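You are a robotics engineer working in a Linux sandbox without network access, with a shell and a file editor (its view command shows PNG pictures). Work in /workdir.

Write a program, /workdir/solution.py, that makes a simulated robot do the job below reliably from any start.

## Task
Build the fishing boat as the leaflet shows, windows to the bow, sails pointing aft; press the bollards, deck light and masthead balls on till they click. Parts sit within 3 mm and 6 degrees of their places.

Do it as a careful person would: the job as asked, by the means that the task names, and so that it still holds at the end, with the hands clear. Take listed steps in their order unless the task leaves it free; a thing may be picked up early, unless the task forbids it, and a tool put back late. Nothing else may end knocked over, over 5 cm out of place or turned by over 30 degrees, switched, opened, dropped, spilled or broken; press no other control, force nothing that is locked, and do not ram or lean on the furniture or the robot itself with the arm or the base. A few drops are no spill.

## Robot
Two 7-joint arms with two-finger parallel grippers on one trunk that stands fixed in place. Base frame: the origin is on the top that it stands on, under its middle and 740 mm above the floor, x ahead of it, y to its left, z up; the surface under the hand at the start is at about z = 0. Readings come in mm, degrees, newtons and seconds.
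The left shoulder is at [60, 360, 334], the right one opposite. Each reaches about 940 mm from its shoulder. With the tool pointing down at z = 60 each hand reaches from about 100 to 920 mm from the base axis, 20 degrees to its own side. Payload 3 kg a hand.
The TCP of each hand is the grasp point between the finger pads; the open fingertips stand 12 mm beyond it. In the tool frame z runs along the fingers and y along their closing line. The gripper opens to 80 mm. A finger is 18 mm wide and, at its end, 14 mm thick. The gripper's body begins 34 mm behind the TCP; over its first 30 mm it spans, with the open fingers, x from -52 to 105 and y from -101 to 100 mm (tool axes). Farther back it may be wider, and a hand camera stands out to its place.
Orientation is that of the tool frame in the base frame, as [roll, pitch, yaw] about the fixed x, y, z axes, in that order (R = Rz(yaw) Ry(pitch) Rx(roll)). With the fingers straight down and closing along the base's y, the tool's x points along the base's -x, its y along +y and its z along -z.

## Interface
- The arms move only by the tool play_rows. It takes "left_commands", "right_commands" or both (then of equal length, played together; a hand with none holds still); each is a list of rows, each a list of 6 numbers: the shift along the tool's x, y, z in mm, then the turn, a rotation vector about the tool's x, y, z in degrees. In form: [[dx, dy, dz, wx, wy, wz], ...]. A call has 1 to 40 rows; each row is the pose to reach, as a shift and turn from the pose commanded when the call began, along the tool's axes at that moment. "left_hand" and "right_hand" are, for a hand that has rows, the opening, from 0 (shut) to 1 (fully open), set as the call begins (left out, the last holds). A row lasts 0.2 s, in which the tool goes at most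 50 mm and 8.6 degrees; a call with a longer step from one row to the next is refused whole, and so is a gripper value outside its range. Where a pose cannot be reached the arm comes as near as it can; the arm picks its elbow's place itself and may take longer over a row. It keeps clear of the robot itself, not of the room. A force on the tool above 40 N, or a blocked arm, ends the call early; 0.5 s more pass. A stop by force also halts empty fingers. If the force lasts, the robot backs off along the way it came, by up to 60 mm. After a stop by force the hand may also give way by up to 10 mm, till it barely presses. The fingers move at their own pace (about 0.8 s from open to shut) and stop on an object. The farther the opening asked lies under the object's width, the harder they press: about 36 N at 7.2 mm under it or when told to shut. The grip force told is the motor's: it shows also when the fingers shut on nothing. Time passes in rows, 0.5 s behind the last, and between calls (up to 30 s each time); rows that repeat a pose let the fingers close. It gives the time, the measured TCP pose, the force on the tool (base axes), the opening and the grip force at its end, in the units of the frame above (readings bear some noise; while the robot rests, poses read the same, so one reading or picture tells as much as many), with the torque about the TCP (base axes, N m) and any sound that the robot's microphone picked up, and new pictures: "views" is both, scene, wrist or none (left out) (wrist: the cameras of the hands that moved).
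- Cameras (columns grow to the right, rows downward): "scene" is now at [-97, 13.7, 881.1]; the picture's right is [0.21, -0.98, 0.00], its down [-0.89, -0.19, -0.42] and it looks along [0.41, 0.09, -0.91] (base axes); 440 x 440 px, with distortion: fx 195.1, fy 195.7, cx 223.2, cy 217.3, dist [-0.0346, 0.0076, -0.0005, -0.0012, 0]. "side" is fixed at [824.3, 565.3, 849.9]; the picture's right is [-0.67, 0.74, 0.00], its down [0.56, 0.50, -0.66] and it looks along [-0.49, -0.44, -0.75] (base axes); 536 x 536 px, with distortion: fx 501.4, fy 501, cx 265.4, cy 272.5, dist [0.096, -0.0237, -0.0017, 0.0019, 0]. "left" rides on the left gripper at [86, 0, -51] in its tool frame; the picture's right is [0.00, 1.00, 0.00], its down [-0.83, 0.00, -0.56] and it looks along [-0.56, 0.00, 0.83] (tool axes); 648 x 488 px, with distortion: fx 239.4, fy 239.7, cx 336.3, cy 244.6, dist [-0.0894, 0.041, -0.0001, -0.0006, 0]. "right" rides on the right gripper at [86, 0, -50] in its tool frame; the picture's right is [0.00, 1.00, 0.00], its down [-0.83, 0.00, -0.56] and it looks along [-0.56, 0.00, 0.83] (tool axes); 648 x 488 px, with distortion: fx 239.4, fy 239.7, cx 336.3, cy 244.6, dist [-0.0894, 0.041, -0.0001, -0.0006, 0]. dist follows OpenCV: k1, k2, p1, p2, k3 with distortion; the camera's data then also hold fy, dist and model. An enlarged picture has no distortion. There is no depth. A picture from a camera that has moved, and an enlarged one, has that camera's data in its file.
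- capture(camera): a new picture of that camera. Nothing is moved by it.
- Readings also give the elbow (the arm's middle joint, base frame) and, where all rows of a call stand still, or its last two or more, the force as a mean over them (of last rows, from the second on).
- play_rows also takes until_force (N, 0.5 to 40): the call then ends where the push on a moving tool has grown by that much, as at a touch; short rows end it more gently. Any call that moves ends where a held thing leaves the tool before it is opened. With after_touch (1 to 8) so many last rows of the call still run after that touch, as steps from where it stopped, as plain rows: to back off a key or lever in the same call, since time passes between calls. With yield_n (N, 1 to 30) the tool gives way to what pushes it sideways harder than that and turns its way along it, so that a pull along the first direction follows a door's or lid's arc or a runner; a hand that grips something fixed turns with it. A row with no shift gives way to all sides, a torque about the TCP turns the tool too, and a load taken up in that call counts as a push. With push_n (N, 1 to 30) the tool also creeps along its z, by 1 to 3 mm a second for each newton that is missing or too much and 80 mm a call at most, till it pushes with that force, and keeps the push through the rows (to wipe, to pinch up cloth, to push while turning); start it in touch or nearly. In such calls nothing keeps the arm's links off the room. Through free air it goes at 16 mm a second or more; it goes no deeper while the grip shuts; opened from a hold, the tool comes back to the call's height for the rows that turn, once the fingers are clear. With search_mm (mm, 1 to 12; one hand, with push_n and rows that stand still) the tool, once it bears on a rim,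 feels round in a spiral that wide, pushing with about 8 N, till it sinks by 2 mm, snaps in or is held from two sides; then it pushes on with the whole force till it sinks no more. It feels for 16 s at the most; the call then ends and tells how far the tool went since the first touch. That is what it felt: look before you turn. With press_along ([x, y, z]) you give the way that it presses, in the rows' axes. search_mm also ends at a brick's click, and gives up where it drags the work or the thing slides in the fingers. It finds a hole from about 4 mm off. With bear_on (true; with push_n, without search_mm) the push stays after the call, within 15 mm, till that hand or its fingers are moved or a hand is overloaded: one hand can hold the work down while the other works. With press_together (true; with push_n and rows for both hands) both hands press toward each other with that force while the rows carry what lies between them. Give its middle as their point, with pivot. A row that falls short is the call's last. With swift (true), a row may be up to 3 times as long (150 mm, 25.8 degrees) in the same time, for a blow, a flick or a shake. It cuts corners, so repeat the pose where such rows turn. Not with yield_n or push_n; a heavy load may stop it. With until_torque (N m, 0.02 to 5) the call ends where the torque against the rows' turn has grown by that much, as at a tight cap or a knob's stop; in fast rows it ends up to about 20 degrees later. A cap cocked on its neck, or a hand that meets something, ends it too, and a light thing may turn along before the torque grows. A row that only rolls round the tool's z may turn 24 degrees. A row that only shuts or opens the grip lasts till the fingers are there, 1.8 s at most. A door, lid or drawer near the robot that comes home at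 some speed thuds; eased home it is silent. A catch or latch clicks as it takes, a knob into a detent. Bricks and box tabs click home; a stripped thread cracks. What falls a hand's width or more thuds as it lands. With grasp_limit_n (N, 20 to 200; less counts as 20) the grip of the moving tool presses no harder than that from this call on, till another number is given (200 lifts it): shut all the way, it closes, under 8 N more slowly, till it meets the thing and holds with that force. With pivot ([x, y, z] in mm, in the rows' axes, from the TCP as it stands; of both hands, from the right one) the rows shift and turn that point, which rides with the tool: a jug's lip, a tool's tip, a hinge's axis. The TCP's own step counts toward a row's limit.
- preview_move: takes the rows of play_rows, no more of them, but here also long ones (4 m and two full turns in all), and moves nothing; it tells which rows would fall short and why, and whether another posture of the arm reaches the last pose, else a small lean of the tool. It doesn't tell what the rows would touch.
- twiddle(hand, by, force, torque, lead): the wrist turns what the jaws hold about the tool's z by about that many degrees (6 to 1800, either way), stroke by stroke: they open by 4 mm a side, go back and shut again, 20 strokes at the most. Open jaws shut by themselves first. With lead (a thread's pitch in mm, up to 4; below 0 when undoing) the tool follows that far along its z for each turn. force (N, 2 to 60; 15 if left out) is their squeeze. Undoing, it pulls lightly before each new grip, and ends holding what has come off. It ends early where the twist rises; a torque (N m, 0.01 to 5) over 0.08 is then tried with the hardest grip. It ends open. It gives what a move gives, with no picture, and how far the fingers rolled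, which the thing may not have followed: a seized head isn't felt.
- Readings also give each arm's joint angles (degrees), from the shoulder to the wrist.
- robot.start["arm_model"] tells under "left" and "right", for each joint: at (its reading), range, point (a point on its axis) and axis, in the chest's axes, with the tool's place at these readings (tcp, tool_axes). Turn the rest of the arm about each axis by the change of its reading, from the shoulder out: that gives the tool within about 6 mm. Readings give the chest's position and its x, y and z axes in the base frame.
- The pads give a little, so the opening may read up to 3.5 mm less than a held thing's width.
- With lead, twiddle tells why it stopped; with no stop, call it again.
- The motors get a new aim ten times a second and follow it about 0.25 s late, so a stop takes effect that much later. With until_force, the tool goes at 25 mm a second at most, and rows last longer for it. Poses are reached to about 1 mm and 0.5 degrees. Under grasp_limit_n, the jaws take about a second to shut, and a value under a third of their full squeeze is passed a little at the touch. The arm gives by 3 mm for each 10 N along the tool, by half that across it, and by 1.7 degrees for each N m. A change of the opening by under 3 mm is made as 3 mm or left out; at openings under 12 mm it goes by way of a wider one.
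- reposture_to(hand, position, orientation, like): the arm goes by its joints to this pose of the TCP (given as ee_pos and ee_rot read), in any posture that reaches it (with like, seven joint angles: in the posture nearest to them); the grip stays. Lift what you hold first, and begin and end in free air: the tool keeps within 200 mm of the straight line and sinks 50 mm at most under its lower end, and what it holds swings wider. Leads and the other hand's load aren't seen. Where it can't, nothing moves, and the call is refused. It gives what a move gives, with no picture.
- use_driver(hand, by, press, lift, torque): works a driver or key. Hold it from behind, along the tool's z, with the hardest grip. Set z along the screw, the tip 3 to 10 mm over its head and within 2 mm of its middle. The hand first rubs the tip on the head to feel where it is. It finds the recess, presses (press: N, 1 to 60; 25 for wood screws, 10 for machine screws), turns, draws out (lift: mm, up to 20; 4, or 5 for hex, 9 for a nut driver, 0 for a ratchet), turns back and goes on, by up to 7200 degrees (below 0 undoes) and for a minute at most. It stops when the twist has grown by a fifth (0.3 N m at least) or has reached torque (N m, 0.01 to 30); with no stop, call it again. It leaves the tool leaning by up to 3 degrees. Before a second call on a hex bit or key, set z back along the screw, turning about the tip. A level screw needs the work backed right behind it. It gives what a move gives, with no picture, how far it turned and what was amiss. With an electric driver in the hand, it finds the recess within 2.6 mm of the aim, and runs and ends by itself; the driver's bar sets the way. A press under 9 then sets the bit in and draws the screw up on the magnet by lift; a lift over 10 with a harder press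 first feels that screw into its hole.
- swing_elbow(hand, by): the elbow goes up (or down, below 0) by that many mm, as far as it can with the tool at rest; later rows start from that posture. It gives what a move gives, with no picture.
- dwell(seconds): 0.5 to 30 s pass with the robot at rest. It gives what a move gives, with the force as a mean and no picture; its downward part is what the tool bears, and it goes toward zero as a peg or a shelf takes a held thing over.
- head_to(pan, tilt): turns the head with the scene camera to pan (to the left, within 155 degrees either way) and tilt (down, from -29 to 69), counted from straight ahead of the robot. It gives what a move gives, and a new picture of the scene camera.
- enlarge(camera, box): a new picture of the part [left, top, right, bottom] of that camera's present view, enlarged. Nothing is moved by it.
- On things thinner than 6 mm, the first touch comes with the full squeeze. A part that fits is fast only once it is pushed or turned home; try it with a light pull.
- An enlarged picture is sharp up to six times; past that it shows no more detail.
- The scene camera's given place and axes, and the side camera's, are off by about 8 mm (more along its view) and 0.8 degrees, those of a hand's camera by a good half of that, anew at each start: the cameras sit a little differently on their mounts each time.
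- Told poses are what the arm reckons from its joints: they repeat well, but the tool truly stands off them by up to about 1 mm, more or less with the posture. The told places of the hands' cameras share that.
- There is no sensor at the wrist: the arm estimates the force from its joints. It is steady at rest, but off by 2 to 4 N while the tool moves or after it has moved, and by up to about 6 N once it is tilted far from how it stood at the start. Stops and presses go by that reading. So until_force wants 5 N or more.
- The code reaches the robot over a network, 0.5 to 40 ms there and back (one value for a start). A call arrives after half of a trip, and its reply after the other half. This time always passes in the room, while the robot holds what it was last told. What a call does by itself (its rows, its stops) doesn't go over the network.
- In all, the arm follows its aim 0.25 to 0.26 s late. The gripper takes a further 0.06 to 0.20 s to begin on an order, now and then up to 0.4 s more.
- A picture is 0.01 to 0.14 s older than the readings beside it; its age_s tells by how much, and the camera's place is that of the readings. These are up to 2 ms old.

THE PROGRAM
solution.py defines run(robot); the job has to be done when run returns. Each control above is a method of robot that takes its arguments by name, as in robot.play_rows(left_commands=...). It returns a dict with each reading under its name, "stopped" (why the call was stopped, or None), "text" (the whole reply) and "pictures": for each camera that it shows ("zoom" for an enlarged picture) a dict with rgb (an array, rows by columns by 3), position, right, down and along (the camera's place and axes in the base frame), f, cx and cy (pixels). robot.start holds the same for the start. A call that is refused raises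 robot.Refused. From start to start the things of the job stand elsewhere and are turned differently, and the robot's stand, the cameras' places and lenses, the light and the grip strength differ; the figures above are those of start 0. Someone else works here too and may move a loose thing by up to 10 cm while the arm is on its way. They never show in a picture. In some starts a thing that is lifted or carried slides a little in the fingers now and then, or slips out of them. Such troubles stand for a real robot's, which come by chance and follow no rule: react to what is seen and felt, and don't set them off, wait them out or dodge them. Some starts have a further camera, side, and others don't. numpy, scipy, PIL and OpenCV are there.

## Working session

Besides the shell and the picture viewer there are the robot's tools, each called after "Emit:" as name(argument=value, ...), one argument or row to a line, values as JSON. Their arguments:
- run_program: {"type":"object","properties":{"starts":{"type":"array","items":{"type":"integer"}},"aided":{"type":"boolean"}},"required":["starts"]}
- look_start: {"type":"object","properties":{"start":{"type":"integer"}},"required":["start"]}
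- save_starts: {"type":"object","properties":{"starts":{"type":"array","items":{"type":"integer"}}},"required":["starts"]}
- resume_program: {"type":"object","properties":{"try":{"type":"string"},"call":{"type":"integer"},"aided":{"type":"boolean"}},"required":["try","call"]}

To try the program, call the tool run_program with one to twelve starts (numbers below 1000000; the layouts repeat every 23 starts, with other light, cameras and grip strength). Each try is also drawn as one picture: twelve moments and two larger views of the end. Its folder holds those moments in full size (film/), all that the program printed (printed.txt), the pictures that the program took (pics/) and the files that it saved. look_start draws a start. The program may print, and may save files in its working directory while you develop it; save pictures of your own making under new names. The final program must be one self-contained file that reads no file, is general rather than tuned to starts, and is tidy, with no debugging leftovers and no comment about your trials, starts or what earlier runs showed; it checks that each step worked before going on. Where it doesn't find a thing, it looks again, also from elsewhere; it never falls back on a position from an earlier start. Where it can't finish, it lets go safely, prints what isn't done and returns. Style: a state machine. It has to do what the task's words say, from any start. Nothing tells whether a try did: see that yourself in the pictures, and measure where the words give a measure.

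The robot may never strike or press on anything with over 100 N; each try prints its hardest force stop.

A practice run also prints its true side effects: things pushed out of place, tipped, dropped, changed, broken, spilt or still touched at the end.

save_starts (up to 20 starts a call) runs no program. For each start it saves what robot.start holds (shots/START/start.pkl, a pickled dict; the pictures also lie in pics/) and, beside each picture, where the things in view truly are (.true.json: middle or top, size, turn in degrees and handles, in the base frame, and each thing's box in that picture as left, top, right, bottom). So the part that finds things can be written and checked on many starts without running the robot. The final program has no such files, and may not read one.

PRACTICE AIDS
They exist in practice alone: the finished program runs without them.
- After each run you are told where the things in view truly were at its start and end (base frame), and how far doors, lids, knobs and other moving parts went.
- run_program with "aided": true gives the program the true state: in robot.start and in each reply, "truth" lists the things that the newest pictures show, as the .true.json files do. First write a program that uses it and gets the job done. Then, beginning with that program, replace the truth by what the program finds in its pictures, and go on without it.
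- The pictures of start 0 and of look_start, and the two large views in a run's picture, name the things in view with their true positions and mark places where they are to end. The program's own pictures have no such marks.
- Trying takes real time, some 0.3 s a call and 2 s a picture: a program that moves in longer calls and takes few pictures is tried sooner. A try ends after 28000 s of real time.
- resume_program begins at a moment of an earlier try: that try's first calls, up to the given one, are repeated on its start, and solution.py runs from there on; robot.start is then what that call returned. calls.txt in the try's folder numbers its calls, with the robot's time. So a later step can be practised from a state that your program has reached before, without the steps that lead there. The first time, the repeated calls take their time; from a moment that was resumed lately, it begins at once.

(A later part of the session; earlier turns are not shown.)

```bash
cd /workdir && cat src/c_vision.py
```

```text
# ---------------------------------------------------------------- fitting shapes to pictures

FAINT_EDGE = 0.02
TABLE_GREEN = np.array([108.0, 126.0, 100.0])
# Ranges of hue (degrees), saturation and brightness, in a picture balanced so that the table has the colour above.
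PALETTE = {
    "table": [(58, 142, 0.08, 0.37, 0.12, 0.8)],
    "red": [(345, 11, 0.45, 1, 0.12, 1)],
    "orange": [(11, 29, 0.55, 1, 0.12, 1)],
    "gold": [(31, 60, 0.5, 1, 0.1, 1)],
    "wood": [(12, 50, 0.25, 1, 0.08, 1)],
    "moss": [(106, 145, 0.3, 1, 0.06, 0.55)],
    "green": [(112, 145, 0.42, 1, 0.1, 1)],
    "teal": [(150, 195, 0.35, 1, 0.06, 1)],
    "blue": [(200, 250, 0.4, 1, 0.08, 1)],
    "white": [(160, 58, 0, 0.36, 0.3, 1), (0, 359.9, 0, 0.08, 0.3, 1)],
    "black": [(0, 359.9, 0, 1, 0, 0.11), (160, 58, 0, 0.3, 0, 0.38), (0, 359.9, 0, 0.1, 0, 0.38)],
}


class View:
    """One picture with its camera. `told` is the camera's pose as reported, `pose` as calibrated."""

    def __init__(self, picture, correction=np.eye(4)):
        self.rgb = np.ascontiguousarray(picture["rgb"])
        self.size = np.array(self.rgb.shape[1::-1])
        axes = np.array([picture["right"], picture["down"], picture["along"]], float).T
        self.told = frame(picture["position"], rotation=Rotation.from_matrix(axes).as_matrix())
        self.pose = self.told @ correction
        self.focal = np.array([picture["f"], picture.get("fy", picture["f"])], float)
        self.centre = np.array([picture["cx"], picture["cy"]], float) - 0.5
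        self.dist = np.array(picture.get("dist", np.zeros(5)), float)
        self.robot = []         # (shape, pose) of the robot's own parts, which hide things
        self.screens = []       # the same for the things that may stand in front of a shape being fitted
        self.tool = None        # the pose of the hand that carries the camera
        self.green = TABLE_GREEN
        self._hsv, self._masks, self._tensors = None, {}, {}

    def balance(self, green):
        """Takes the picture's colour cast from the table, whose colour in it is about `green`."""
        some = self.rgb[::3, ::3].reshape(-1, 3)
        alike = some[np.ptp(np.log((some + 1.0) / green), axis=1) < 0.1]
        self.green = np.median(alike, 0) if len(alike) > 0.1 * len(some) else green
        even = cv2.GaussianBlur(self.rgb, (0, 0), 0.7) * (TABLE_GREEN / self.green / 255)
        self._hsv, self._masks = cv2.cvtColor(even.astype(np.float32), cv2.COLOR_RGB2HSV), {}
        return self

    def mask(self, *colours):
        """Which pixels have one of these colours."""
        hue, saturation, brightness = self._hsv[..., 0], self._hsv[..., 1], np.minimum(self._hsv[..., 2], 1)
        for colour in set(colours) - set(self._masks):
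            self._masks[colour] = np.any([
                ((hue - first) % 360 <= (last - first) % 360) & (saturation >= pale) & (saturation <= rich)
                & (brightness >= dark) & (brightness <= light)
                for first, last, pale, rich, dark, light in PALETTE[colour]], 0)
        return np.any([self._masks[colour] for colour in colours], 0)

    @property
    def eye(self):
        return self.pose[:3, 3]

    def pixels(self, points):
        """Pixels of points given in the camera's axes."""
        flat = points[..., :2] / np.maximum(points[..., 2:], 1e-3)
        return flat * self._bulge(flat) * self.focal + self.centre

    def _bulge(self, flat):
        r2 = np.minimum(np.sum(flat ** 2, -1, keepdims=True), 5.0)
        return 1 + r2 * (self.dist[0] + r2 * (self.dist[1] + r2 * self.dist[4]))

    def project(self, points):
        """Pixels of points given in the base frame."""
        return self.pixels(carry(inverse(self.pose), points))

    def rays(self, pixels):
        """Base-frame directions of pixels."""
        seen = flat = (np.asarray(pixels, float) - self.centre) / self.focal
        for _ in range(8):
            flat = seen / self._bulge(flat)
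        return np.concatenate([flat, np.ones_like(flat[..., :1])], -1) @ self.pose[:3, :3].T

    def ground(self, pixels, z=0.0):
        """Where the rays through the pixels come down to the height z; far away where they don't."""
        rays = self.rays(pixels)
        return self.eye + rays * (z - self.eye[2]) / np.minimum(rays[..., 2:], -1e-3)

    def within(self, pixels, border=0):
        return np.all((pixels >= border) & (pixels <= self.size - 1 - border), -1)

    def frames(self, points, border=0):
        """Which base-frame points lie in the picture."""
        return self.within(self.project(points), border) & ((points - self.eye) @ self.pose[:3, 2] > 20)

    def shows(self, points, screens=(), margin=0.0):
        """Which base-frame points lie in the picture, hidden neither by the robot nor by those screens."""
        shown = self.frames(points, 3)
        shown[shown] = ~screened(self.eye, points[shown], [*self.robot, *screens], margin)
        return shown

    def sample(self, image, points):
        """An image's values at base-frame points; a point outside the picture gets that of the border."""
        pixels = np.clip(self.project(points).round(), 0, self.size - 1).astype(int)
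        return image[pixels[..., 1], pixels[..., 0]]

    def contrast(self, pixels, normals, blur):
        """How sharply the colour changes across the given lines, less how much it changes along them."""
        if blur not in self._tensors:
            tones = cv2.GaussianBlur(np.log(self.rgb.astype(np.float32) + 40), (0, 0), blur)
            gx, gy = (cv2.Sobel(tones, cv2.CV_32F, *d, scale=blur / 8) for d in ((1, 0), (0, 1)))
            self._tensors[blur] = np.dstack([(gx * gx).sum(2), (gx * gy).sum(2), (gy * gy).sum(2)])
        t = cv2.remap(self._tensors[blur], pixels.astype(np.float32), None, cv2.INTER_LINEAR)
        nx, ny = normals[:, :1], normals[:, 1:]
        across = t[..., 0] * nx * nx + 2 * t[..., 1] * nx * ny + t[..., 2] * ny * ny
        return np.sqrt(np.maximum(across - 2 * (t[..., 0] + t[..., 2] - across), 0))


class Sight:
    """The visible edge points of a shape in one view. `relative` is the shape's pose in the camera's axes."""

    def __init__(self, view, shape, relative, limit=1200):
        eye = inverse(relative)[:3, 3]
        chosen = shape.outline(eye)
        seen = carry(relative, shape.points[chosen])
        chosen = chosen[(seen[:, 2] > 20) & view.within(view.pixels(seen), 4)]
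        chosen = chosen[::1 + len(chosen) // limit]
        chosen = chosen[~shape.hides(eye, shape.points[chosen])]
        placed = carry(view.pose @ relative, shape.points[chosen])
        self.view = view
        self.chosen = chosen[~screened(view.eye, placed, view.robot + view.screens, 0.4)]
        self.points = shape.points[self.chosen]
        self.pixels = self.at(relative)
        along = unit(view.pixels(carry(relative, self.points + 0.1 * shape.tangents[self.chosen])) - self.pixels)
        self.normals = along[:, ::-1] * [1, -1]

    def at(self, relative):
        return self.view.pixels(carry(relative, self.points))

    def edges(self, width):
        """For each point: how far along its normal the best edge lies, and how clear that edge is (0 to 1)."""
        offsets = span(width + 1, 0.5)
        probes = self.pixels[:, None] + offsets[:, None] * self.normals[:, None]
        strength = self.view.contrast(probes, self.normals, 1.0)
        left, mid, right = strength[:, :-2], strength[:, 1:-1], strength[:, 2:]
        clear = mid ** 2 / (mid ** 2 + FAINT_EDGE ** 2) * ((mid > left) & (mid >= right))
        best = np.argmax(clear * np.sqrt(np.sqrt(mid)) * np.exp(-(offsets[1:-1] / width) ** 2), 1)
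        left, mid, right, clear = (a[np.arange(len(best)), best] for a in (left, mid, right, clear))
        between = np.clip(0.25 * (left - right) / np.minimum(left - 2 * mid + right, -1e-9), -0.5, 0.5)
        return offsets[1:-1][best] + between, clear


def sweep(view, shape, colours, poses, reach, allowed=None):
    """Slides each pose over the table to where its silhouette has the colours and its surroundings have not.

    allowed(points) tells which points count. Returns (score, pose) for each, the best first. A score of 1 is a perfect match.
    """
    cell = min(shape.radius / 22, (shape.high - shape.low).min() / 6)
    middle = carry(poses[0], shape.middle)

    def cast(points):
        """Along the rays to the level of the middle, in cells from it."""
        rays = points.reshape(-1, 3) - view.eye
        return (view.eye + rays * (middle[2] - view.eye[2]) / np.minimum(rays[:, 2:], -1) - middle)[:, :2] / cell

    half = min(int(max(np.abs(cast(carry(pose, shape.corners))).max() for pose in poses)) + 6, 120)
    far = math.ceil(reach / cell)
    steps = span(half + far, 1) * cell
    points = middle + grid(steps, steps, [0.0])
    coloured = view.sample(view.mask(*colours), points) & (allowed(points) if allowed else True)
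    coloured[coloured] = view.shows(points[coloured], view.screens)
    image = coloured.reshape(len(steps), -1)
    found = []
    for pose in poses:
        inside = np.zeros((2 * half + 1, 2 * half + 1), np.uint8)
        for rings in shape.solids:
            corners = np.round(8 * (cast(carry(pose, rings))[:, ::-1] + half)).astype(np.int32)
            cv2.fillConvexPoly(inside, cv2.convexHull(corners), 1, shift=3)
        around = cv2.dilate(inside, cv2.getStructuringElement(cv2.MORPH_ELLIPSE, (9, 9))) - inside
        template = inside / max(inside.sum(), 1) - around / max(around.sum(), 1)
        scores = cv2.matchTemplate(image.astype(np.float32), template.astype(np.float32), cv2.TM_CCORR)
        best = np.array(np.unravel_index(scores.argmax(), scores.shape))
        found.append((float(scores.max()), shifted(pose, [*((best - far) * cell), 0])))
    return sorted(found, key=lambda match: -match[0])


def search(view, shape, poses, shifts, odds=1.0):
    """The pose, out of `poses` each moved by each of `shifts`, whose edges match the picture best.

    odds: by how much to weigh the match of each pose (rows) and shift (columns).
    """
    scores, to_camera = np.zeros((len(poses), len(shifts))), inverse(view.pose)
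    for k, pose in enumerate(poses):
        sight = Sight(view, shape, to_camera @ pose, 400)
        if len(sight.points) >= 10:
            probes = view.pixels(carry(to_camera @ pose, sight.points)[:, None] + shifts @ to_camera[:3, :3].T)
            strength = view.contrast(probes, sight.normals, 2.0)
            scores[k] = (strength / (strength + 3 * FAINT_EDGE)).sum(0) / (len(sight.points) + 10)
    best, shift = np.unravel_index(np.argmax((scores + 1e-6) * odds), scores.shape)
    return shifted(poses[best], shifts[shift]) if scores.any() else poses[len(poses) // 2]


def fit(pairs, relatives, spread, widths=(8, 5, 3, 2, 2), start=None):
    """Adjusts parameters until shapes lie on the pictures' edges.

    pairs: (view, shape); relatives(x): each shape's pose in its camera's axes; spread: how far from zero each
    parameter is expected. Returns the parameters and the share of edge points that were found in place.
    """
    spread = np.asarray(spread, float)
    x = np.zeros(len(spread)) if start is None else np.array(start, float)
    share = 0.0
    for width in widths:
        sights = [Sight(view, shape, relative) for (view, shape), relative in zip(pairs, relatives(x))]
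        used = [k for k, sight in enumerate(sights) if len(sight.points)]
        if sum(len(sight.points) for sight in sights) < 12:
            return x, 0.0
        offset, clear = (np.concatenate(c) for c in zip(*(sights[k].edges(width) for k in used)))

        def moved(y):
            poses = relatives(y)
            return np.concatenate([np.sum((sights[k].at(poses[k]) - sights[k].pixels) * sights[k].normals, 1)
                                   for k in used])

        slope = np.stack([moved(x + step) / 0.01 for step in 0.01 * np.eye(len(x))], 1)
        change = np.zeros(len(x))
        for _ in range(5):
            miss = offset - slope @ change
            weight = 0.05 * clear / (1 + (miss / (0.4 * width)) ** 2) ** 2
            change = np.linalg.solve((slope.T * weight) @ slope + np.diag(spread ** -2),
                                     (slope.T * weight) @ offset - x / spread ** 2)
        x = x + change
        share = float(np.mean((np.abs(offset - slope @ change) < 1.3) * clear))
    return x, share


def refine(views, shape, pose, spread, widths=(8, 5, 3, 2, 2), about=(0, 0, 0)):
    """Fits a shape's pose to the views; spread: shift along, and turn about, the base axes at `about`."""
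    pivot = frame(carry(pose, about))

    def moved(x):
        return pivot @ nudge(x) @ inverse(pivot) @ pose

    x, share = fit([(view, shape) for view in views],
                   lambda y: [inverse(view.pose) @ moved(y) for view in views],
                   np.maximum(spread, 1e-3), widths)
    return moved(x), share
```

```bash
cd /workdir && cat src/d_kit.py
```

```text
# ---------------------------------------------------------------- the kit, and the leaflet's steps
# A part's own axes: z up from its underside, x towards the bow once it is fitted.

DECK = 62.0
DECK_WIDTHS = [(-180.8, 41.2), (-160, 44.9), (-140, 48.05), (-120, 50.55), (-100, 52.65), (-80, 54.3), (-60, 55.4),
               (-40, 56.1), (-20, 56.45), (0, 56.5), (20, 56.2), (40, 55.2), (60, 53.35), (80, 50.3), (100, 45.5),
               (120, 38.75), (140, 29.8), (160, 18.1), (170, 11.2), (182.6, 1.5)]
DECK_EDGE = np.array(DECK_WIDTHS + [(x, -y) for x, y in DECK_WIDTHS[::-1]])
RAIL_EDGE = DECK_EDGE * [1.009, 1.0] + np.sign(DECK_EDGE) * [0.0, 1.8]
WINCH_PEG, FORE_SOCKET, HOLD = 140.6, 102.6, 31.6                           # places along the hull
SQUARE_POST, ROUND_POST, AFT_SOCKET, STERN_PEGS = -43, -90, -135.6, -164.6
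RACK_TOP = 12.0


def peg(radius, bottom, top, x=0.0, y=0.0):
    return lathe([(radius, bottom), (radius, top - 0.9), (radius - 0.9, top)], x, y)


def hull_shape():
    solids = [lathe([(10.5, DECK), (10.5, 85)], FORE_SOCKET), lathe([(10.5, DECK), (10.5, 97)], AFT_SOCKET),
              peg(4, DECK, 80, WINCH_PEG), peg(4, DECK, 120, ROUND_POST), block(8, 8, DECK, 126, SQUARE_POST),
              peg(2.95, 126, 136, SQUARE_POST), peg(3, DECK, 71, STERN_PEGS, 26), peg(3, DECK, 71, STERN_PEGS, -26),
              block(79.6, 54, DECK, 69.5, HOLD)]
    marks = [circle(5.4, 85, FORE_SOCKET), circle(5.4, 97, AFT_SOCKET), prism(DECK_EDGE, 0, DECK)[1],
             prism(RAIL_EDGE, 0, DECK)[1], *(rectangle(34.4, 46.5, 69.5, HOLD + x) for x in (19, -19))]
    return Shape(solids, marks, [prism(RAIL_EDGE, 0, DECK), block(230, 110, 0, 10)])


def rack_shape():
    sockets = [lathe([(11, RACK_TOP), (11, 37)], x, 35) for x in (75, -75)]
    pegs = [lathe([(4.5, RACK_TOP), (4.5, 62)], x, -35) for x in (75, -40)]
    return Shape([block(210, 119.4, 0, RACK_TOP - 0.6), *sockets], plain=pegs, step=2)


def wheelhouse_shape():
    sides = [rectangle(15.6, 13, y, 9, 20)[:, [0, 2, 1]] for y in (23, -23)]
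    front = [rectangle(11.5, 13, 20, y, 20)[:, [2, 0, 1]] for y in (-13.6, 0, 13.6)]
    return Shape([block(40, 46, 0, 32)], [rectangle(8.9, 8.9, 32), *sides, *front])


def sail_shape(height, foot, head):
    web = plate([(-7, 6), (-foot, 7), (-head[0], head[1]), (-7, height - 2)], -1.5, 1.5)
    return Shape([lathe([(8, 0), (8, height)]), web], [circle(6.3, height)])


def rigged_mast_shape(bottom, top):
    """A mast's head over the sleeve of a sail, which reaches from `bottom` to `top`."""
    return Shape([lathe([(8, bottom), (8, top)]), peg(5, top, 130), peg(2.9, 130, 139.6)], [circle(6.3, top)], step=0.5)


@dataclass(eq=False)
class Kind:
    """What parts of one make share."""

    shape: Shape
    colours: tuple = ()             # its main colour first
    period: float = 0.0             # a turn that leaves it looking the same; 0: it is round
    widths: tuple = ()              # between the fingers along its y and its x; just one if they grip it by a round
    holds: tuple = ()               # heights at which to grip it, the best first
    grippable: tuple = (0, 0)       # the heights between which the pads find a hold
    skews: tuple = (0,)             # by how much the fingers may be turned round it
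    clicks: bool = False
    pegged: bool = True             # a peg or socket keeps it upright on the boat
    topples: bool = False           # left loose, it rather lies than stands
    reversible: bool = False        # it is the same upside down
    tokens: tuple = ()              # spots of another colour that tell its ends apart: (middle, outward normal)
    flip: tuple = (0, 0, 180)       # the turn about its middle that swaps those ends

    def flipped(self, pose):
        return pose @ frame(self.shape.middle, rotation=spin(self.flip)) @ frame(-self.shape.middle)

    def sides(self):
        """Where the pads can bear: (axes with y across the part, width, length along x, range of heights)."""
        (width, length), height = (*self.widths, 0)[:2], self.shape.high[2]
        sides = [*((frame(yaw=skew), width, length, self.grippable) for skew in self.skews),
                 (frame(yaw=90), length, width, self.grippable),
                 (frame(height / 2 * UP, rotation=spin([90, 0, 0])), height, 0, (-2.5, 2.5))]
        return [side for side in sides if 0 < side[1] < 65]

    def rests(self):
        """The ways it can rest on a table, the likeliest first: (pose with its middle over the origin, period)."""
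        ways = [((0, 0, 0), self.period), ((0, 90, 0), 360), ((180, 0, 0), self.period)]
        if self.period:
            ways += [((90, 0, 0), 360), ((-90, 0, 0), 360), ((0, -90, 0), 360)][:int(self.period) // 120]
        if self.topples or self.reversible:
            ways = ways[1::-1] if self.topples else ways[:2]
        rests = []
        for turn, period in ways:
            pose = frame(rotation=spin(turn)) @ frame(-self.shape.middle)
            rests.append((shifted(pose, -carry(pose, self.shape.corners)[:, 2].min() * UP), period))
        return rests


def lamp(colour):
    return Kind(Shape([lathe([(6.5, 0), (6.5, 12.4), (3.8, 16.7)])], step=0.6), (colour,),
                widths=(13,), holds=(10.5,), grippable=(0, 12))


def fish_load(colour):
    corner = circle(1.8, 0, count=12)[:4, :2] + [14.1, 20]
    outline = np.concatenate([corner, corner[::-1] * [-1, 1], -corner, corner[::-1] * [1, -1]])
    return Kind(Shape([prism(outline, 0, 24)], [rectangle(28.6, 40.3, 24)]), (colour, "white"), 180,
                (44, 32), (19, 22), (0, 24), pegged=False, tokens=[((x, 0, 20), UP) for x in (-9, 0, 9)],
                flip=(180, 0, 0))


HULL = Kind(hull_shape(), ("wood", "white", "black"), 360)
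RACK = Kind(rack_shape(), ("wood", "white"), 360)
LEAFLET = Kind(Shape([plate([(0, 0), (153, 262), (156, 260), (4, 0)], -213, 213)],
                     plain=[plate([(4, 0), (156, 260), (200, 0)], -213, 213)], step=4, grain=6), ("white",), 360)
WINCH = Kind(Shape([lathe([(11, 0), (11, 3)]), lathe([(10.9, 3), (10.9, 19)]), lathe([(11, 19), (11, 22)])],
                   [circle(5.15, 22)]), ("moss", "wood", "black"),
             widths=(22,), holds=(13, 16), grippable=(0, 22), reversible=True)
BOLLARD = Kind(Shape([lathe([(6.4, 0), (6.4, 8.3)]), lathe([(6.4, 8.3), (7.5, 15.4), (5.8, 17), (1.5, 18.2)])], step=0.6),
               ("black",), widths=(15,), holds=(11, 13), grippable=(0, 16), clicks=True)
DECKHOUSE = Kind(Shape([block(89.6, 53.6, 0, 26)], [rectangle(9, 9, 26, x) for x in (23.5, -23.5)]), ("white",),
                 180, (54, 90), (20, 25), (0, 26))
SMOKESTACK = Kind(Shape([lathe([(12.4, 0), (12.4, 46)]), lathe([(12.6, 27.4), (12.6, 37.6)])], [circle(4.8, 46)]),
                  ("black", "white"), widths=(25,), holds=(34, 40), grippable=(0, 46))
WHEELHOUSE = Kind(wheelhouse_shape(), ("gold", "black"), 360, (46, 40), (22, 28), (0, 32),
                  tokens=(*(((20, y, 20), (1, 0, 0)) for y in (-13.6, 0, 13.6)),
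                          *(((9, 23 * side, 20), (0, side, 0)) for side in (1, -1))))
ROOF = Kind(Shape([block(45.4, 57.4, 0, 7.8), *(peg(2.6, 7.8, 15, 0, y) for y in (20.5, -20.5))],
                  [rectangle(8.9, 8.9, 7.8)]), ("red",), 180, (58, 46), (9,), (0, 8))
DECK_LIGHT = Kind(Shape([lathe([(8, 0), (8, 14.2), (6.7, 17), (5, 19), (1.5, 20)])], [circle(4, 0)], step=0.6),
                  ("gold",), widths=(16,), holds=(11, 13), grippable=(0, 15), clicks=True, topples=True)
MAST = Kind(Shape([peg(5, 18.2, 130), peg(2.9, 130, 139.6)], plain=[lathe([(5, 0), (5, 18.2)])]), ("wood",),
            widths=(10,), holds=(112, 122), grippable=(0, 130))
COLLAR = Kind(Shape([peg(9.6, 0, 15.8)], [circle(6.3, 15.8)], step=0.6), ("gold", "black"),
              widths=(19,), holds=(10,), grippable=(0, 16), reversible=True)
ORANGE_SAIL = Kind(sail_shape(85, 78, (43, 71)), ("orange",), 360, (16,), (76, 82), (0, 85), (0, 22, -22))
WHITE_SAIL = Kind(sail_shape(72, 56, (31, 59.5)), ("white",), 360, (16,), (66, 72), (0, 72), (0, 22, -22))
BALL = Kind(Shape([lathe([(7.4, 0), (7.4, 10.4), (5.7, 14.2), (2, 16.5)])], step=0.6), ("blue",),
            widths=(15,), holds=(10,), grippable=(0, 11), clicks=True)


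@dataclass(eq=False)
class Step:
    """A part and its seat on the hull."""

    name: str
    kind: Kind
    seat: tuple                     # (x, y, z) of the part's underside, in the hull's axes
    slide: float                    # how far above its seat it meets the peg or socket
    racked: tuple = None            # where on the rack it is kept, for those that are
    on: "Step" = None               # the part that it is set on, if that is not the hull
    early: tuple = (0,)             # how far above its seat it may be let go, to slide down by itself


CABIN_ROOF = Step("cabin roof", ROOF, (SQUARE_POST, 0, 120), 16)
FORE_MAST = Step("fore mast", MAST, (FORE_SOCKET, 0, DECK), 23, (75, 35, RACK_TOP))
AFT_MAST = Step("aft mast", MAST, (AFT_SOCKET, 0, DECK), 35, (-75, 35, RACK_TOP))
STEPS = [
    Step("winch drum", WINCH, (WINCH_PEG, 0, DECK), 18),
    Step("port bollard", BOLLARD, (STERN_PEGS, 26, DECK), 9),
    Step("starboard bollard", BOLLARD, (STERN_PEGS, -26, DECK), 9),
    Step("orange fish load", fish_load("orange"), (HOLD + 19, 0, DECK), 7.5),
    Step("teal fish load", fish_load("teal"), (HOLD - 19, 0, DECK), 7.5),
    Step("deckhouse", DECKHOUSE, ((SQUARE_POST + ROUND_POST) / 2, 0, DECK), 74),
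    Step("smokestack", SMOKESTACK, (ROUND_POST, 0, 88), 32),
    Step("wheelhouse", WHEELHOUSE, (SQUARE_POST, 0, 88), 48),
    CABIN_ROOF,
    Step("deck light", DECK_LIGHT, (SQUARE_POST, 0, 128), 8),
    Step("red side lamp", lamp("red"), (SQUARE_POST, 20.5, 128), 7, on=CABIN_ROOF),
    Step("green side lamp", lamp("green"), (SQUARE_POST, -20.5, 128), 7, on=CABIN_ROOF),
    FORE_MAST,
    AFT_MAST,
    Step("mast collar", COLLAR, (FORE_SOCKET, 0, 85), 117, on=FORE_MAST, early=(0, 15, 30, 45, 60, 75)),
    Step("orange sail", ORANGE_SAIL, (FORE_SOCKET, 0, 101), 101, (75, -35, RACK_TOP), FORE_MAST),
    Step("white sail", WHITE_SAIL, (AFT_SOCKET, 0, 97), 105, (-40, -35, RACK_TOP), AFT_MAST, (0, 3, 6, 10)),
    Step("fore masthead ball", BALL, (FORE_SOCKET, 0, 192), 10, on=FORE_MAST),
    Step("aft masthead ball", BALL, (AFT_SOCKET, 0, 192), 10, on=AFT_MAST),
]
```

```bash
cd /workdir && cat src/h_hand.py; cat dev/tail.py
```

```text
# ---------------------------------------------------------------- moving and looking

NARROWEST_VIEW = 36.0       # the radius that an enlarged picture covers at least
STANDSTILL = [[0.0] * 6]
PRESS_STEP = 1.4            # adds about 3 N against something hard


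class Trouble(Exception):
    """Something did not go as planned."""


class Blocked(Trouble):
    """A move could not be planned, was refused, or did not arrive."""


class Slipped(Trouble):
    """The held part has left the fingers."""

    def __init__(self, hand):
        super().__init__(f"a part slipped out of the {hand.name} hand")
        self.hand = hand


class Hand:
    """One arm with its gripper and camera. Every reply of the robot keeps the world's postures up to date."""

    def __init__(self, robot, world, arm):
        self.robot, self.world, self.arm, self.name = robot, world, arm, arm.name
        self.correction = np.eye(4)     # from the camera's pose as told to its true one
        self.green = TABLE_GREEN        # the table's colour in its latest pictures
        self.load = None                # the part held
        self.grip = None                # the tool's pose in that part's axes
        self.held_width = 0.0           # the opening just after it was gripped
        self.clicked = False            # whether a click was heard since
        self.way_out = -np.inf          # while the fingers are among things: the height to go straight back to
        self.lean = 0.0                 # how far from upright that way is
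        self.idle_force = np.zeros(3)   # what the force reads with nothing touched
        self.note(robot.start)
        self.mount = inverse(self.pose) @ View(robot.start["pictures"][self.name]).told
        self.lens = robot.start["pictures"][self.name]

    def note(self, reply):
        self.force = np.array(reply[f"{self.name}_ft_force"], float)
        self.clicked |= any(word in str(reply.get("heard")) for word in ("snap", "click"))
        turn = Rotation.from_euler("xyz", reply[f"{self.name}_ee_rot"], degrees=True)
        self.stand(frame(reply[f"{self.name}_ee_pos"], rotation=turn.as_matrix()))
        self.world.postures[self.arm] = np.array(reply[f"{self.name}_joint angles"], float)
        self.world.openings[self.arm] = float(reply[f"{self.name}_grip_width"])
        if self.load and self.opening < self.held_width - 3.5:
            raise Slipped(self)
        return reply

    def stand(self, pose):
        self.pose = pose
        if self.load:
            self.load.put(pose @ inverse(self.grip))

    @property
    def opening(self):
        return self.world.openings[self.arm]

    def call(self, control, **arguments):
        try:
            return getattr(self.robot, control)(**arguments)
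        except self.robot.Refused as refusal:
            raise Blocked(str(refusal)) from refusal

    def spheres(self):
        """The arm with what it holds."""
        points = carry(inverse(self.grip), self.load.shape.surface(16)) if self.load else []
        held = np.array([(TOOL, point, 1, 0, 5, 0) for point in points], SPHERE)
        return np.concatenate([self.arm.opened(self.opening), held])

    def stands_at(self, posture):
        return np.abs(posture - self.world.postures[self.arm]).max() < 5 and gap(self.pose, self.arm.tool(posture)) < 2

    def travel(self, posture):
        """Goes to a posture along a route that keeps clear of the world, and by another where the robot refuses."""
        if self.stands_at(posture):
            return
        for _ in range(4):
            route = Router(self.world, self.arm, posture, self.spheres(), [self.load]).find()
            if route is None:
                break
            if all(self.swing(goal) for goal in route):
                return
        raise Blocked(f"no free way for the {self.name} arm")

    def swing(self, goal):
        """Goes straight in the joints, by stages; tells whether the robot took them all."""
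        start = self.world.postures[self.arm]
        line = np.linspace(start, goal, 2 + int(np.abs(goal - start)[:6].max() / 12.5))[1:]
        while len(line):
            stages = dict.fromkeys(min(stage, len(line) - 1) for stage in (3, 1, 5))
            taken = next((stage for stage in stages if self.reposture(line[stage])), None)
            if taken is None and not self.creep(line[0]):
                self.world.refused[self.arm].append(line[0])
                return False
            line = line[(taken or 0) + 1:]
        return True

    def creep(self, q):
        """Follows the tool's path to a posture near by in rows, which may come closer to the robot's own body."""
        start = self.world.postures[self.arm]
        count = 1 + int(np.abs(q - start) @ np.maximum(LEVERS / 30, 0.125))
        rows = [six_of(inverse(self.arm.tool(start)) @ self.arm.tool(stop)).tolist()
                for stop in np.linspace(start, q, min(count, 40) + 1)[1:]]
        self.play(rows, until_force=15)
        return gap(self.pose, self.arm.tool(q)) < 4

    def reposture(self, q):
        """Goes to a posture near by; tells whether the robot took it."""
        pose, before = self.arm.tool(q), self.world.postures[self.arm]
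        orientation = Rotation.from_matrix(pose[:3, :3]).as_euler("xyz", degrees=True)
        try:
            reply = self.robot.reposture_to(hand=self.name, position=pose[:3, 3].tolist(),
                                            orientation=orientation.tolist(), like=q.tolist())
        except self.robot.Refused:
            return False
        self.world.trails[self.arm] = [*self.world.trails[self.arm][-5:], before]
        self.note(reply)
        if gap(self.pose, pose) > 8:
            self.world.refused[self.arm].append(q)
            raise Blocked(f"the {self.name} arm stopped on its way: {reply['stopped']}")
        return True

    def rows(self, goal, step):
        way = inverse(self.pose) @ goal
        whole = np.r_[way[:3, 3], spin_of(way)]
        count = math.ceil(max(np.linalg.norm(whole[:3]) / step, np.linalg.norm(whole[3:]) / 6, 1))
        return np.linspace(0, whole, min(count, 40) + 1)[1:].tolist()

    def play(self, rows, opening=None, **options):
        options[f"{self.name}_commands"] = rows
        if opening is not None:
            options[f"{self.name}_hand"] = float(np.clip(opening / 80, 0, 1))
        return self.note(self.call("play_rows", **options))

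    def glide(self, goal, step=20.0, opening=None, **options):
        """Goes in a straight line, `step` mm a row; tells whether it arrived."""
        self.play(self.rows(goal, step), opening, **options)
        return gap(self.pose, goal) < 2

    def dive(self, lean=0.0):
        """Notes from where it is going down among things."""
        self.way_out, self.lean = self.pose[2, 3], lean

    def grasp(self, part, pose, hold):
        """Shuts the fingers on a part that lies at that pose; tells whether they hold something of its width."""
        astray = six_of(inverse(pose @ hold["stance"]) @ self.pose)
        self.play(STANDSTILL, 0)
        if not -4.5 < self.opening - hold["width"] < 3:
            return False
        self.grip = hold["grip"] @ nudge(astray * [1, 0, 1, 0, 1, 0])
        self.load, self.held_width, self.clicked = part, self.opening, False
        self.stand(self.pose)
        return True

    def release(self, opening):
        self.load = None
        self.play(STANDSTILL, opening)

    def let_go(self, opening, pose, parent=None):
        """Leaves the held part at that pose, and goes straight up to the height that it came from."""
        self.load.put(pose, parent)
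        self.release(opening)
        self.withdraw()

    def withdraw(self, **options):
        """Goes straight up out from among things; tells whether it got there."""
        rise, self.way_out = max(self.way_out - self.pose[2, 3], 0), -np.inf
        return rise < 1 or self.glide(raised(self.pose, rise, self.lean), 12, **options)

    def tare(self):
        """Notes what the force reads after a free move downwards."""
        self.idle_force = self.force

    def jog(self, shift):
        self.play([[*(shift @ self.pose[:3, :3]), 0.0, 0.0, 0.0]])

    def press(self, force, travel):
        """Pushes down by small steps till it hears a click, reaches that force or has sunk that far; then eases off.

        It gives way to the sideways force that comes from the arm's bending.
        """
        start = aim = self.pose[2, 3]
        for _ in range(26):
            push = self.force - self.idle_force
            if self.clicked or push[2] > force or start - self.pose[2, 3] > travel:
                break
            self.jog([*(0.15 * push[:2]), -PRESS_STEP])
            aim -= PRESS_STEP
        self.jog(0.8 * max(self.pose[2, 3] - aim, 0) * UP)

    def look(self, points=None, margin=0.0):
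        """A picture: the camera's whole view, or the part of it that shows base-frame points with a margin."""
        if points is None:
            picture = self.call("capture", camera=self.name)["pictures"][self.name]
        else:
            whole, points = View(self.lens), np.atleast_2d(points)
            whole.pose = self.pose @ self.mount @ self.correction
            ways = circle(1, 0, count=4) @ whole.pose[:3, :3].T
            pixels = whole.project(np.r_[(points[:, None] + margin * ways).reshape(-1, 3),
                                         points.mean(0) + NARROWEST_VIEW * ways])
            size = whole.size * np.clip(np.max(np.ptp(pixels, axis=0) / whole.size), 1 / 6, 1)
            corner = np.clip((pixels.min(0) + pixels.max(0) - size) / 2, 0, whole.size - size)
            box = np.r_[corner, corner + size].round().astype(int).tolist()
            picture = self.call("enlarge", camera=self.name, box=box)["pictures"]["zoom"]
        view = View(picture, self.correction)
        view.tool = view.told @ inverse(self.mount)
        view.robot = [(PALM, view.tool), self.world.beads(self.arm, False), self.world.beads(self.world.other(self.arm)),
                      *((FINGER, view.tool @ pose) for pose in finger_poses(self.opening))]
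        self.stand(view.tool)
        return view.balance(self.green)

# ======== development harness
import pickle, time, traceback, json, sys
np.set_printoptions(precision=1,suppress=True,linewidth=220)
OPT=dict(stop=None)
_print=print
LOG=None
def print(*a,**k):
    if LOG is None: _print(*a,**k)
    else: _print(*a,file=LOG); LOG.flush()
NOTES=[]
class Rec:
    def __init__(s,robot):
        s._r=robot; s.Refused=robot.Refused; s.start=robot.start; s.n=0; s.t=robot.start['time']; s.truth=robot.start.get('truth')
        s.f=open('calls.pkl','wb') if not hasattr(type(robot),'offline') else None
        s._dump('start',{},robot.start)
    def _dump(s,name,k,r):
        if s.f is None: return
        if isinstance(r,dict):
            r=dict(r); r['pictures']={c:{a:b for a,b in p.items() if a!='rgb'} for c,p in r.get('pictures',{}).items()}
        pickle.dump((s.n,name,k,r),s.f); s.f.flush()
    def __getattr__(s,name):
        fn=getattr(s._r,name)
        def call(**k):
            s.n+=1
            try: r=fn(**k)
            except s.Refused as e:
                s._dump(name,k,str(e)); print(f'   [{s.n}] REFUSED',name,e); raise
            s._dump(name,k,r); s.t=r.get('time',s.t)
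            if r.get('truth'): s.truth=r['truth']
            if name=='play_rows':
                h='left' if 'left_commands' in k else 'right'
                o={a:b for a,b in k.items() if not a.endswith('commands')}; rows=k[h+'_commands']
                extra=[l for l in r['text'].split('\n') if not l.startswith(('left_','right_','time','chest','head pan','left joints','right joints','stops so far'))]
                print(f'   [{s.n}] {h[0]} rows{len(rows)}',np.array(rows[-1]),' '.join(f'{a}={np.round(b,2)}' for a,b in o.items()),'->',r[h+'_ee_pos'],'F',r[h+'_ft_force'],'w',r[h+'_grip_width'],r[h+'_grip_force'],' '.join(extra)[:330])
            elif r.get('stopped'): print(f'   [{s.n}] STOPPED',name,r['stopped'])
            return r
        return call
REC=None
def say(*a): print(f'[{REC.n}]',*a)
def pp(P): return 'None' if P is None else '(%.2f %.2f %.2f | yaw %.1f lean %.1f)'%(*P[:3,3],yaw_of(P),lean_of(P))
def kname(k):
    return next((s.name for s in STEPS if s.kind is k),None) or {id(HULL):'hull',id(RACK):'rack',id(LEAFLET):'leaflet'}.get(id(k),'?')
def spy(owner,name,show):
    fn=owner[name] if isinstance(owner,dict) else getattr(owner,name)
    def w(*a,**k):
        t0=time.process_time(); r=fn(*a,**k); m=show(r,*a,**k)
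        if m: say(f'  {name}:',m,'%.1fs'%(time.process_time()-t0))
        return r
    if isinstance(owner,dict): owner[name]=w
    else: setattr(owner,name,w)
G=globals()
def sg(r): return f'{kname(r.kind)} {pp(r.pose)} cover {r.cover:.2f} share {r.share:.2f}'
spy(G,'examine',lambda r,*a,**k:sg(r) if r.cover>0 else None)
spy(G,'ringed',lambda r,*a:f'{r:.2f}')
spy(G,'settle',lambda r,*a,**k:sg(r) if r.kind in(HULL,RACK,LEAFLET) else None)
spy(G,'calibrate',lambda r,h,*a:f'{h.name} {pp(r)} corr {np.round(h.correction[:3,3],2).tolist()} {np.round(spin_of(h.correction),2).tolist()} mount {np.round(h.mount[:3,3],2).tolist()}')
spy(Router,'find',lambda r,s:f'{s.arm.name} '+('NONE' if r is None else f'{len(r)} legs p{s.patience:.1f} to {np.round(s.ends[1])} tcp {np.round(s.tools[1][:3,3])}'))
def find_route(*a): return Router(*a).find()
spy(Scout,'track',lambda r,s,v,t:None if r is None else f'{kname(t.kind)} {r} {pp(t.pose)}')
spy(Scout,'identify',lambda r,s,h,p,rad:f'{p} r{rad:.0f} '+('' if r else 'STRANGER'))
spy(Scout,'next_target',lambda r,s,*a:f'{r} missing {[k.name for k,p in s.world.parts.items() if p.pose is None]}')
def tr(r):
    if r is None: return 'NONE'
    g=r.hold['grip']; return f'{"ASIDE "+kname(r.part.kind)+" " if r.targets.aside else ""}{r.pick.arm.name} cost {r.cost:.1f} (pick {r.pick.cost:.1f} place {r.place.cost:.1f}) w{r.hold["width"]:.0f}/{r.hold["opening"]:.0f} grip {g[:3,3]}{(six_of(inverse(g)@r.hold["stance"]).round().astype(int).tolist()) if r.targets.aside else ""} tilt {slant(g):.0f} slant {slant(r.pick.pose):.0f}/{slant(r.place.pose):.0f} q {np.round(r.pick.posture)} -> {np.round(r.place.posture)} z {r.place.pose[2,3]:.0f} idle {r.idle[0]:.0f}'
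spy(Planner,'transfer',lambda r,*a,**k:tr(r))
_tri=Scout.triangulate
def _t(views,part,pose):
    r=_tri(views,part,pose); say('  triangulate:',len(views),pp(r),'' if r is None else np.round((inverse(views[-1].tool)@r)[:3,3],2).tolist()); return r
Scout.triangulate=staticmethod(_t)
spy(Hand,'creep',lambda r,h,q:f'{r} q {np.round(h.world.postures[h.arm])} for {np.round(q)}')
spy(Scout,'find_again',lambda r,s,h,p:pp(p.pose))
_mg=Scout.measure_grip
def _m(s,h,**k):
    g=h.grip; t0=time.process_time(); r=_mg(s,h,**k); P=h.load.pose; Q=h.pose@inverse(g); pads=(h.pose@PAD_MIDDLE)[:3,3]; y=h.pose[:3,1]; x=unit(np.cross(y,UP)); A=np.c_[x,y,np.cross(x,y)]
    d=P@inverse(Q); G['MG']=six=np.r_[(carry(d,pads)-pads)@A,spin_of(d)@A]
    say('  measure_grip:',np.round(six,1).tolist(),'share',' '.join('%.2f'%f[1] for f in r or []),'part',pp(P),'%.1fs'%(time.process_time()-t0)); return r
Scout.measure_grip=_m
spy(Scout,'measure_seat',lambda r,s,*a:f'{pp(r)} hull {pp(s.world.hull.pose)}')
spy(Scout,'measure_fitted',lambda r,s,h,st,*a:f'{len(h)} cover {r.cover:.2f} share {r.share:.2f} off {np.round(s.world.parts[st].local[:3,3]-st.seat,2).tolist()} {np.round(spin_of(s.world.parts[st].local),1).tolist()}')
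def snapshot(b):
    W=b.world; names={id(p):s.name for s,p in W.parts.items()}; names.update({id(W.hull):'hull',id(W.rack):'rack',id(W.leaflet):'leaflet'})
    L=lambda P:None if P is None else np.asarray(P).tolist()
    return dict(things={names[id(t)]:(L(t.local),names.get(id(t.parent))) for t in [W.hull,W.rack,W.leaflet,*W.parts.values()]},table=L(W.table),clutter=[L(c.shape.solids[0]) for c in W.clutter],
        hands={h.name:dict(correction=L(h.correction),mount=L(h.mount),green=L(h.green),q=L(W.postures[h.arm]),grip=L(h.grip),load=names.get(id(h.load))) for h in b.hands.values()},strangers=[(L(p),float(r)) for p,r in b.scout.strangers],head=L(b.scout.head_correction),bare=np.packbits(b.scout.bare).tobytes().hex(),
        done=[s.name for s in STEPS if s not in getattr(b,'todo',STEPS)],call=REC.n)
def restore(W,d):
    by={s.name:p for s,p in W.parts.items()}; by.update(hull=W.hull,rack=W.rack,leaflet=W.leaflet)
    for n,(P,par) in d['things'].items(): by[n].local=None if P is None else np.array(P); by[n].parent=by.get(par)
    W.table=np.array(d['table']); W.clutter=[fixture([np.array(c)]) for c in d['clutter']]; W.unknown=0.0
    return by
EV=None
def state_of(b):
    W=b.world; d=snapshot(b); d.pop('bare'); d['open']={a.name:W.openings[a] for a in W.arms}; d['hand']=b.hand and b.hand.name; d['step']=b.todo[0].name if b.todo else None
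    d['tumbled']=[kname(k) for k in b.scout.tumbled]
    if b.transfer: d['planned']=b.transfer.hold['grip'].copy(); d['part']=next(s.name for s,p in W.parts.items() if p is b.transfer.part)
    return d
_look=Hand.look
def look(h,*a,**k):
    v=_look(h,*a,**k); v.call=REC.n
    if EV: pickle.dump(dict(what='look',by=h.name,state=G.get('STATE'),green=v.green,caller=[f.name for f in traceback.extract_stack(limit=6)],**state_of(B)),EV); EV.flush()
    return v
Hand.look=look
def watch_states():
    for st in State:
        if st is State.DONE: continue
        def make(name,fn):
            def w(b):
                step=b.todo[0].name if getattr(b,'todo',None) else ''
                say('==',name,step,'t=%.0f'%REC.t); G['STATE']=name
                if name=='plan' and REC.f:
                    open('snaps.jsonl','a').write(json.dumps(snapshot(b))+'\n')
                    if not getattr(b,'shown',0):
                        b.shown=1
                        for s,p in b.world.parts.items(): print('     ',s.name,pp(p.pose))
                        print('      table',b.world.table.ravel(),'clutter',[(c.shape.low,c.shape.high) for c in b.world.clutter])
                if OPT['stop'] and OPT['stop'](name,step): return State.DONE
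                try: return fn(b)
                except Trouble as e: say('BLOCKED',e); NOTES.append(f'[{REC.n}] {name}: {e}'[:110]); raise
            return w
        setattr(Builder,st.name.lower(),make(st.name.lower(),getattr(Builder,st.name.lower())))
watch_states()
def run(robot):
    global REC,LOG,EV
    REC=Rec(robot); t0=time.time()
    if REC.f: LOG=open('log.txt','w'); EV=open('events.pkl','wb')
    b=G['B']=Builder(REC)
    try:
        if OPT.get('resume'):
            d=OPT['resume']; by=restore(b.world,d); REC.n=d['call']
            for h in b.hands.values():
                e=d['hands'][h.name]; h.correction,h.mount,h.green=(np.array(e[k]) for k in('correction','mount','green'))
                if e['load']: h.load,h.grip=by[e['load']],np.array(e['grip'])
            b.scout.strangers=[(np.array(p),r) for p,r in d['strangers']]; b.scout.head_correction=np.array(d['head']); b.uncalibrated=[]; b.scout.bare=np.unpackbits(np.frombuffer(bytes.fromhex(d['bare']),np.uint8))[:len(b.scout.bare)]>0; b.overview=b.scout.head_view(robot.start['pictures']['scene']) if 'scene' in robot.start['pictures'] else None
            b.todo=[s for s in STEPS if s.name not in d['done']]
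            b.run(State.PLAN)
        else: b.run()
    except Exception:
        if hasattr(type(robot),'offline'): raise
        print(traceback.format_exc()); NOTES.append('CRASH '+traceback.format_exc()[-300:])
    say('END sim %.0f real %.0f cpu %.0f'%(REC.t,time.time()-t0,time.process_time()))
    _print('left',len(b.todo),'real %.0f'%(time.time()-t0),'|',len(NOTES),'; '.join(NOTES[-4:]))
```

```bash
cd /workdir && python3 - <<'E'
import sys; sys.path.insert(0,'dev'); from ed import *
sub('src/i_scout.py',"np.sqrt(np.linalg.eigvalsh(np.cov(points[:, :2].T))[0]) < 18","np.linalg.eigvalsh(np.cov(points[:, :2].T))[0] < 18 ** 2")
E
python3 build.py dev/tail.py dev/opt.py && cat > dev/q7.py <<'E'
exec(open('/workdir/dev/ev.py').read())
for run in runs('29'):
    for e in looks(run):
        if 'find_again' in e['caller'] and 'fish' in (e.get('part') or ''):
            b,h,v=stage(e); part=b.by[e['part']]; v.screens=b.world.screens([part])
            P=frame(part.pose[:3,3]*[1,1,0],yaw_of(part.pose))
            if lean_of(part.pose)>90: P=part.kind.flipped(part.pose)
            s=examine(v,part.kind,carry(part.pose,part.shape.middle),12,part.kind.rests)
            _print(run,e['call'],e['part'][:6],'lean %.0f'%lean_of(s.pose),'%.2f+%.2f'%(s.cover,s.share),'facing %.2f'%facing([v],part.kind,s.pose),'-> %.0f'%lean_of(faced([v],part,s.pose)),end=' || ')
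    _print()
E
timeout 550 python3 dev/q7.py
```

```text
29_0 166 orange lean 180 0.88+0.90 facing -0.66 -> 0 || 29_0 192 teal f lean 180 0.91+0.78 facing -1.89 -> 0 || 29_0 211 teal f lean 180 0.94+0.78 facing 0.00 -> 0 || 
29_1 142 orange lean 0 0.91+0.63 facing 1.39 -> 0 || 29_1 163 teal f lean 180 0.91+0.76 facing -1.34 -> 0 || 
29_11 178 orange lean 0 0.90+0.60 facing 1.28 -> 0 || 29_11 203 teal f lean 0 0.90+0.66 facing 1.50 -> 0 || 
29_2 379 orange lean 0 0.89+0.60 facing 1.35 -> 0 || 29_2 404 teal f lean 0 0.93+0.61 facing 2.00 -> 0 || 
29_21 154 orange lean 180 0.88+0.71 facing 0.00 -> 0 || 29_21 175 teal f lean 0 0.92+0.60 facing 1.35 -> 0 || 
29_3 152 orange lean 180 0.89+0.89 facing -1.64 -> 0 || 29_3 173 teal f lean 0 0.92+0.49 facing 1.34 -> 0 || 
29_4 172 orange lean 0 0.89+0.62 facing 1.39 -> 0 || 29_4 201 teal f lean 0 0.91+0.66 facing 1.11 -> 0 || 
29_5 160 orange lean 0 0.91+0.58 facing 1.49 -> 0 || 29_5 182 teal f lean 0 0.93+0.71 facing 2.05 -> 0 || 29_5 198 teal f lean 180 0.92+0.63 facing -1.35 -> 0 || 
29_6 202 orange lean 180 0.92+0.83 facing -0.99 -> 0 || 29_6 226 teal f lean 0 0.90+0.56 facing 1.53 -> 0 || 29_6 237 teal f lean 0 0.92+0.72 facing 1.20 -> 0 || 
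29_7 165 orange lean 0 0.91+0.52 facing 0.00 -> 0 || 29_7 188 teal f lean 0 0.93+0.67 facing 0.32 -> 0 || 
29_8 175 orange lean 0 0.90+0.51 facing 1.36 -> 0 || 29_8 202 teal f lean 0 0.90+0.60 facing 1.30 -> 0 || 29_8 221 teal f lean 0 0.63+0.58 facing 0.99 -> 0 || 
29_9 159 orange lean 0 0.90+0.48 facing 1.96 -> 0 || 29_9 183 teal f lean 0 0.92+0.57 facing 1.29 -> 0 || 
```

```bash
cd /workdir && for s in 1 8; do grep -n "== plan white sail" runs/029_start$s/log.txt | head -3; done; a=$(grep "== plan white sail" runs/029_start1/log.txt | head -1 | sed 's/\].*//;s/\[//'); bash dev/seg.sh 29_1 $a $((a+45)) | grep -v "find:" | head -70
```

```text
778:[545] == plan white sail t=622
932:[653] == plan white sail t=786
1011:[719] == plan white sail t=856
[545] measure_fitted: 1 cover 0.92 share 0.63 off [-0.19, 0.2, 0.01] [0, -0.2, 0.6]
[545] == plan white sail t=622
[545] transfer: left cost 11.4 (pick 5.4 place 4.5) w16/28 grip [0 0 70.] tilt 0 slant 0/0 q [ 103. 44. -108. 165. 59. 50. 32.] -> [ 59. -5. -2. 130. 0 55. -33.] z 177 idle 0
[545] == approach white sail t=622
[551] l rows1 [0. 0 0. 0 0. 0.] left_hand=0.35 -> [363.9, 459.9, 157.2] F [-0.1, 0.2, 0.5] w 29.0 0.1
[553] find_again: (365.06 460.20 12.04 | yaw -89.3 lean 0.7)
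[553] == take white sail t=636
[554] l rows4 [-1.1 -1.1 40.6 -0.1 1. 0.2] uf=10 -> [364.7, 460.9, 117.0] F [-0.9, 0.8, 1.5] w 29.0 0.1
[555] triangulate: 2 (365.07 459.96 12.42 | yaw -89.3 lean 0.7) [-0.37, 0.09, 105.02]
[556] l rows8 [-0.3 -0.1 35. -0.1 -0.1 0.2] uf=10 -> [365.0, 461.1, 81.4] F [0.8, 0.1, 2.0] w 29.0 0
[557] triangulate: 3 (365.03 460.00 12.40 | yaw -89.4 lean 0.7) [-0.14, -0.55, 69.37]
[558] l rows1 [0. 0 0. 0 0. 0.] left_hand=0 -> [364.9, 461.1, 81.4] F [0.8, 0.1, 1.9] w 15.4 36.1
[559] l rows7 [ 1.3 0.3 -76.2 0 0. 0 ] uf=14 -> [365.1, 460.7, 158.1] F [-0.4, 0.3, -0.6] w 15.4 36.5
[559] == carry white sail t=645
[565] measure_grip: [-0.1, 0, -0.1, 0, 0.2, 0] share 0.77 0.75 part (330.45 -67.49 227.79 | yaw 89.5 lean 0.1)
[565] == sight white sail t=656
[567] measure_seat: (329.71 -67.75 97.21 | yaw 89.3 lean 1.0) hull (331.94 67.89 0.23 | yaw 89.3 lean 0)
[567] == aim white sail t=656
[568] l rows3 [-0.4 -3.7 22.7 -1. 0 0.2] uf=14 -> [326.8, -67.8, 274.3] F [-0.3, 0.7, 0.4] w 15.0 36.0
[569] measure_grip: [0, 0, 0, 0, 0, 0] share 0.78 0.78 part (328.10 -67.35 205.06 | yaw 89.1 lean 1.0)
[569] == set_on white sail t=659
[570] l rows5 [0 0 7.4 0 0. 0 ] uf=7 -> [327.2, -68.0, 267.3] F [-0.8, 1.0, 0.1] w 15.0 36.7
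[571] l rows23 [-0.2 -0.2 90. 0 0. 0 ] uf=7 -> [327.9, -68.2, 176.9] F [-0.4, 1.0, 1.0] w 15.0 36.0
[571] == let_go white sail t=666
[572] l rows1 [0. 0 0. 0 0. 0.] left_hand=0.29 -> [327.8, -68.3, 176.9] F [-0.4, 1.0, 1.3] w 23.1 0
[573] l rows11 [ 0.4 2.3 -120.4 0 0. 0 ] -> [328.0, -67.2, 297.4] F [-0.7, 1.2, 0.4] w 23.1 0
[573] == check white sail t=670
[574] measure_fitted: 1 cover 0.49 share 0.51 off [-0.07, 0.53, 0.03] [-0.9, -0.1, 1.4]
[574] == plan fore masthead ball t=670
[574] transfer: left cost 5.6 (pick 3.8 place 1.8) w15/27 grip [ 0 0. 14.] tilt 0 slant 0/0 q [ 0 2. 12. 164. -1. 14. -77.] -> [ 35. -33. 0 163. 0 51. -101.] z 206 idle 0
[574] == approach fore masthead ball t=670
[578] l rows1 [0. 0 0. 0 0. 0.] left_hand=0.34 -> [406.0, 283.1, 89.3] F [-0.1, 0.7, 0.6] w 26.9 0
[580] find_again: (405.91 281.77 -0.00 | yaw 0 lean 0)
[580] == take fore masthead ball t=677
[581] l rows4 [-1.4 -0.2 40.6 0 0.1 0 ] uf=10 -> [405.7, 282.0, 48.8] F [0.1, 0.4, 0.9] w 26.9 0
[582] triangulate: 2 (405.87 282.41 -0.12 | yaw 90 lean 0) [0.45, 0.22, 49.29]
[583] l rows8 [ 0.4 0.2 35.3 0 0.1 0 ] uf=10 -> [405.1, 282.6, 12.8] F [-0.8, 0.3, 0.6] w 26.9 0.1
[584] triangulate: 3 (405.79 282.57 0.28 | yaw 90 lean 0) [0.16, 0.83, 12.82]
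[585] l rows1 [0. 0 0. 0 0. 0.] left_hand=0 -> [406.0, 282.5, 13.5] F [-1.0, 0.1, 1.3] w 14.0 36.0
[586] l rows7 [ 0.5 0 -76.1 0 0. 0 ] -> [405.4, 282.7, 88.8] F [-1.0, -0.4, -1.1] w 14.0 35.8
[586] == carry fore masthead ball t=685
[588] measure_grip: [0, 0.1, -0.3, 0, 0, 0] share 0.85 0.50 part (332.85 170.26 244.03 | yaw 44.0 lean 0.1)
[588] == sight fore masthead ball t=686
[589] l rows2 [-14.9 0 -10.1 0 0. 0 ] uf=10 -> [322.2, 160.1, 266.8] F [1.2, 1.1, -0.2] w 14.0 36.2
```

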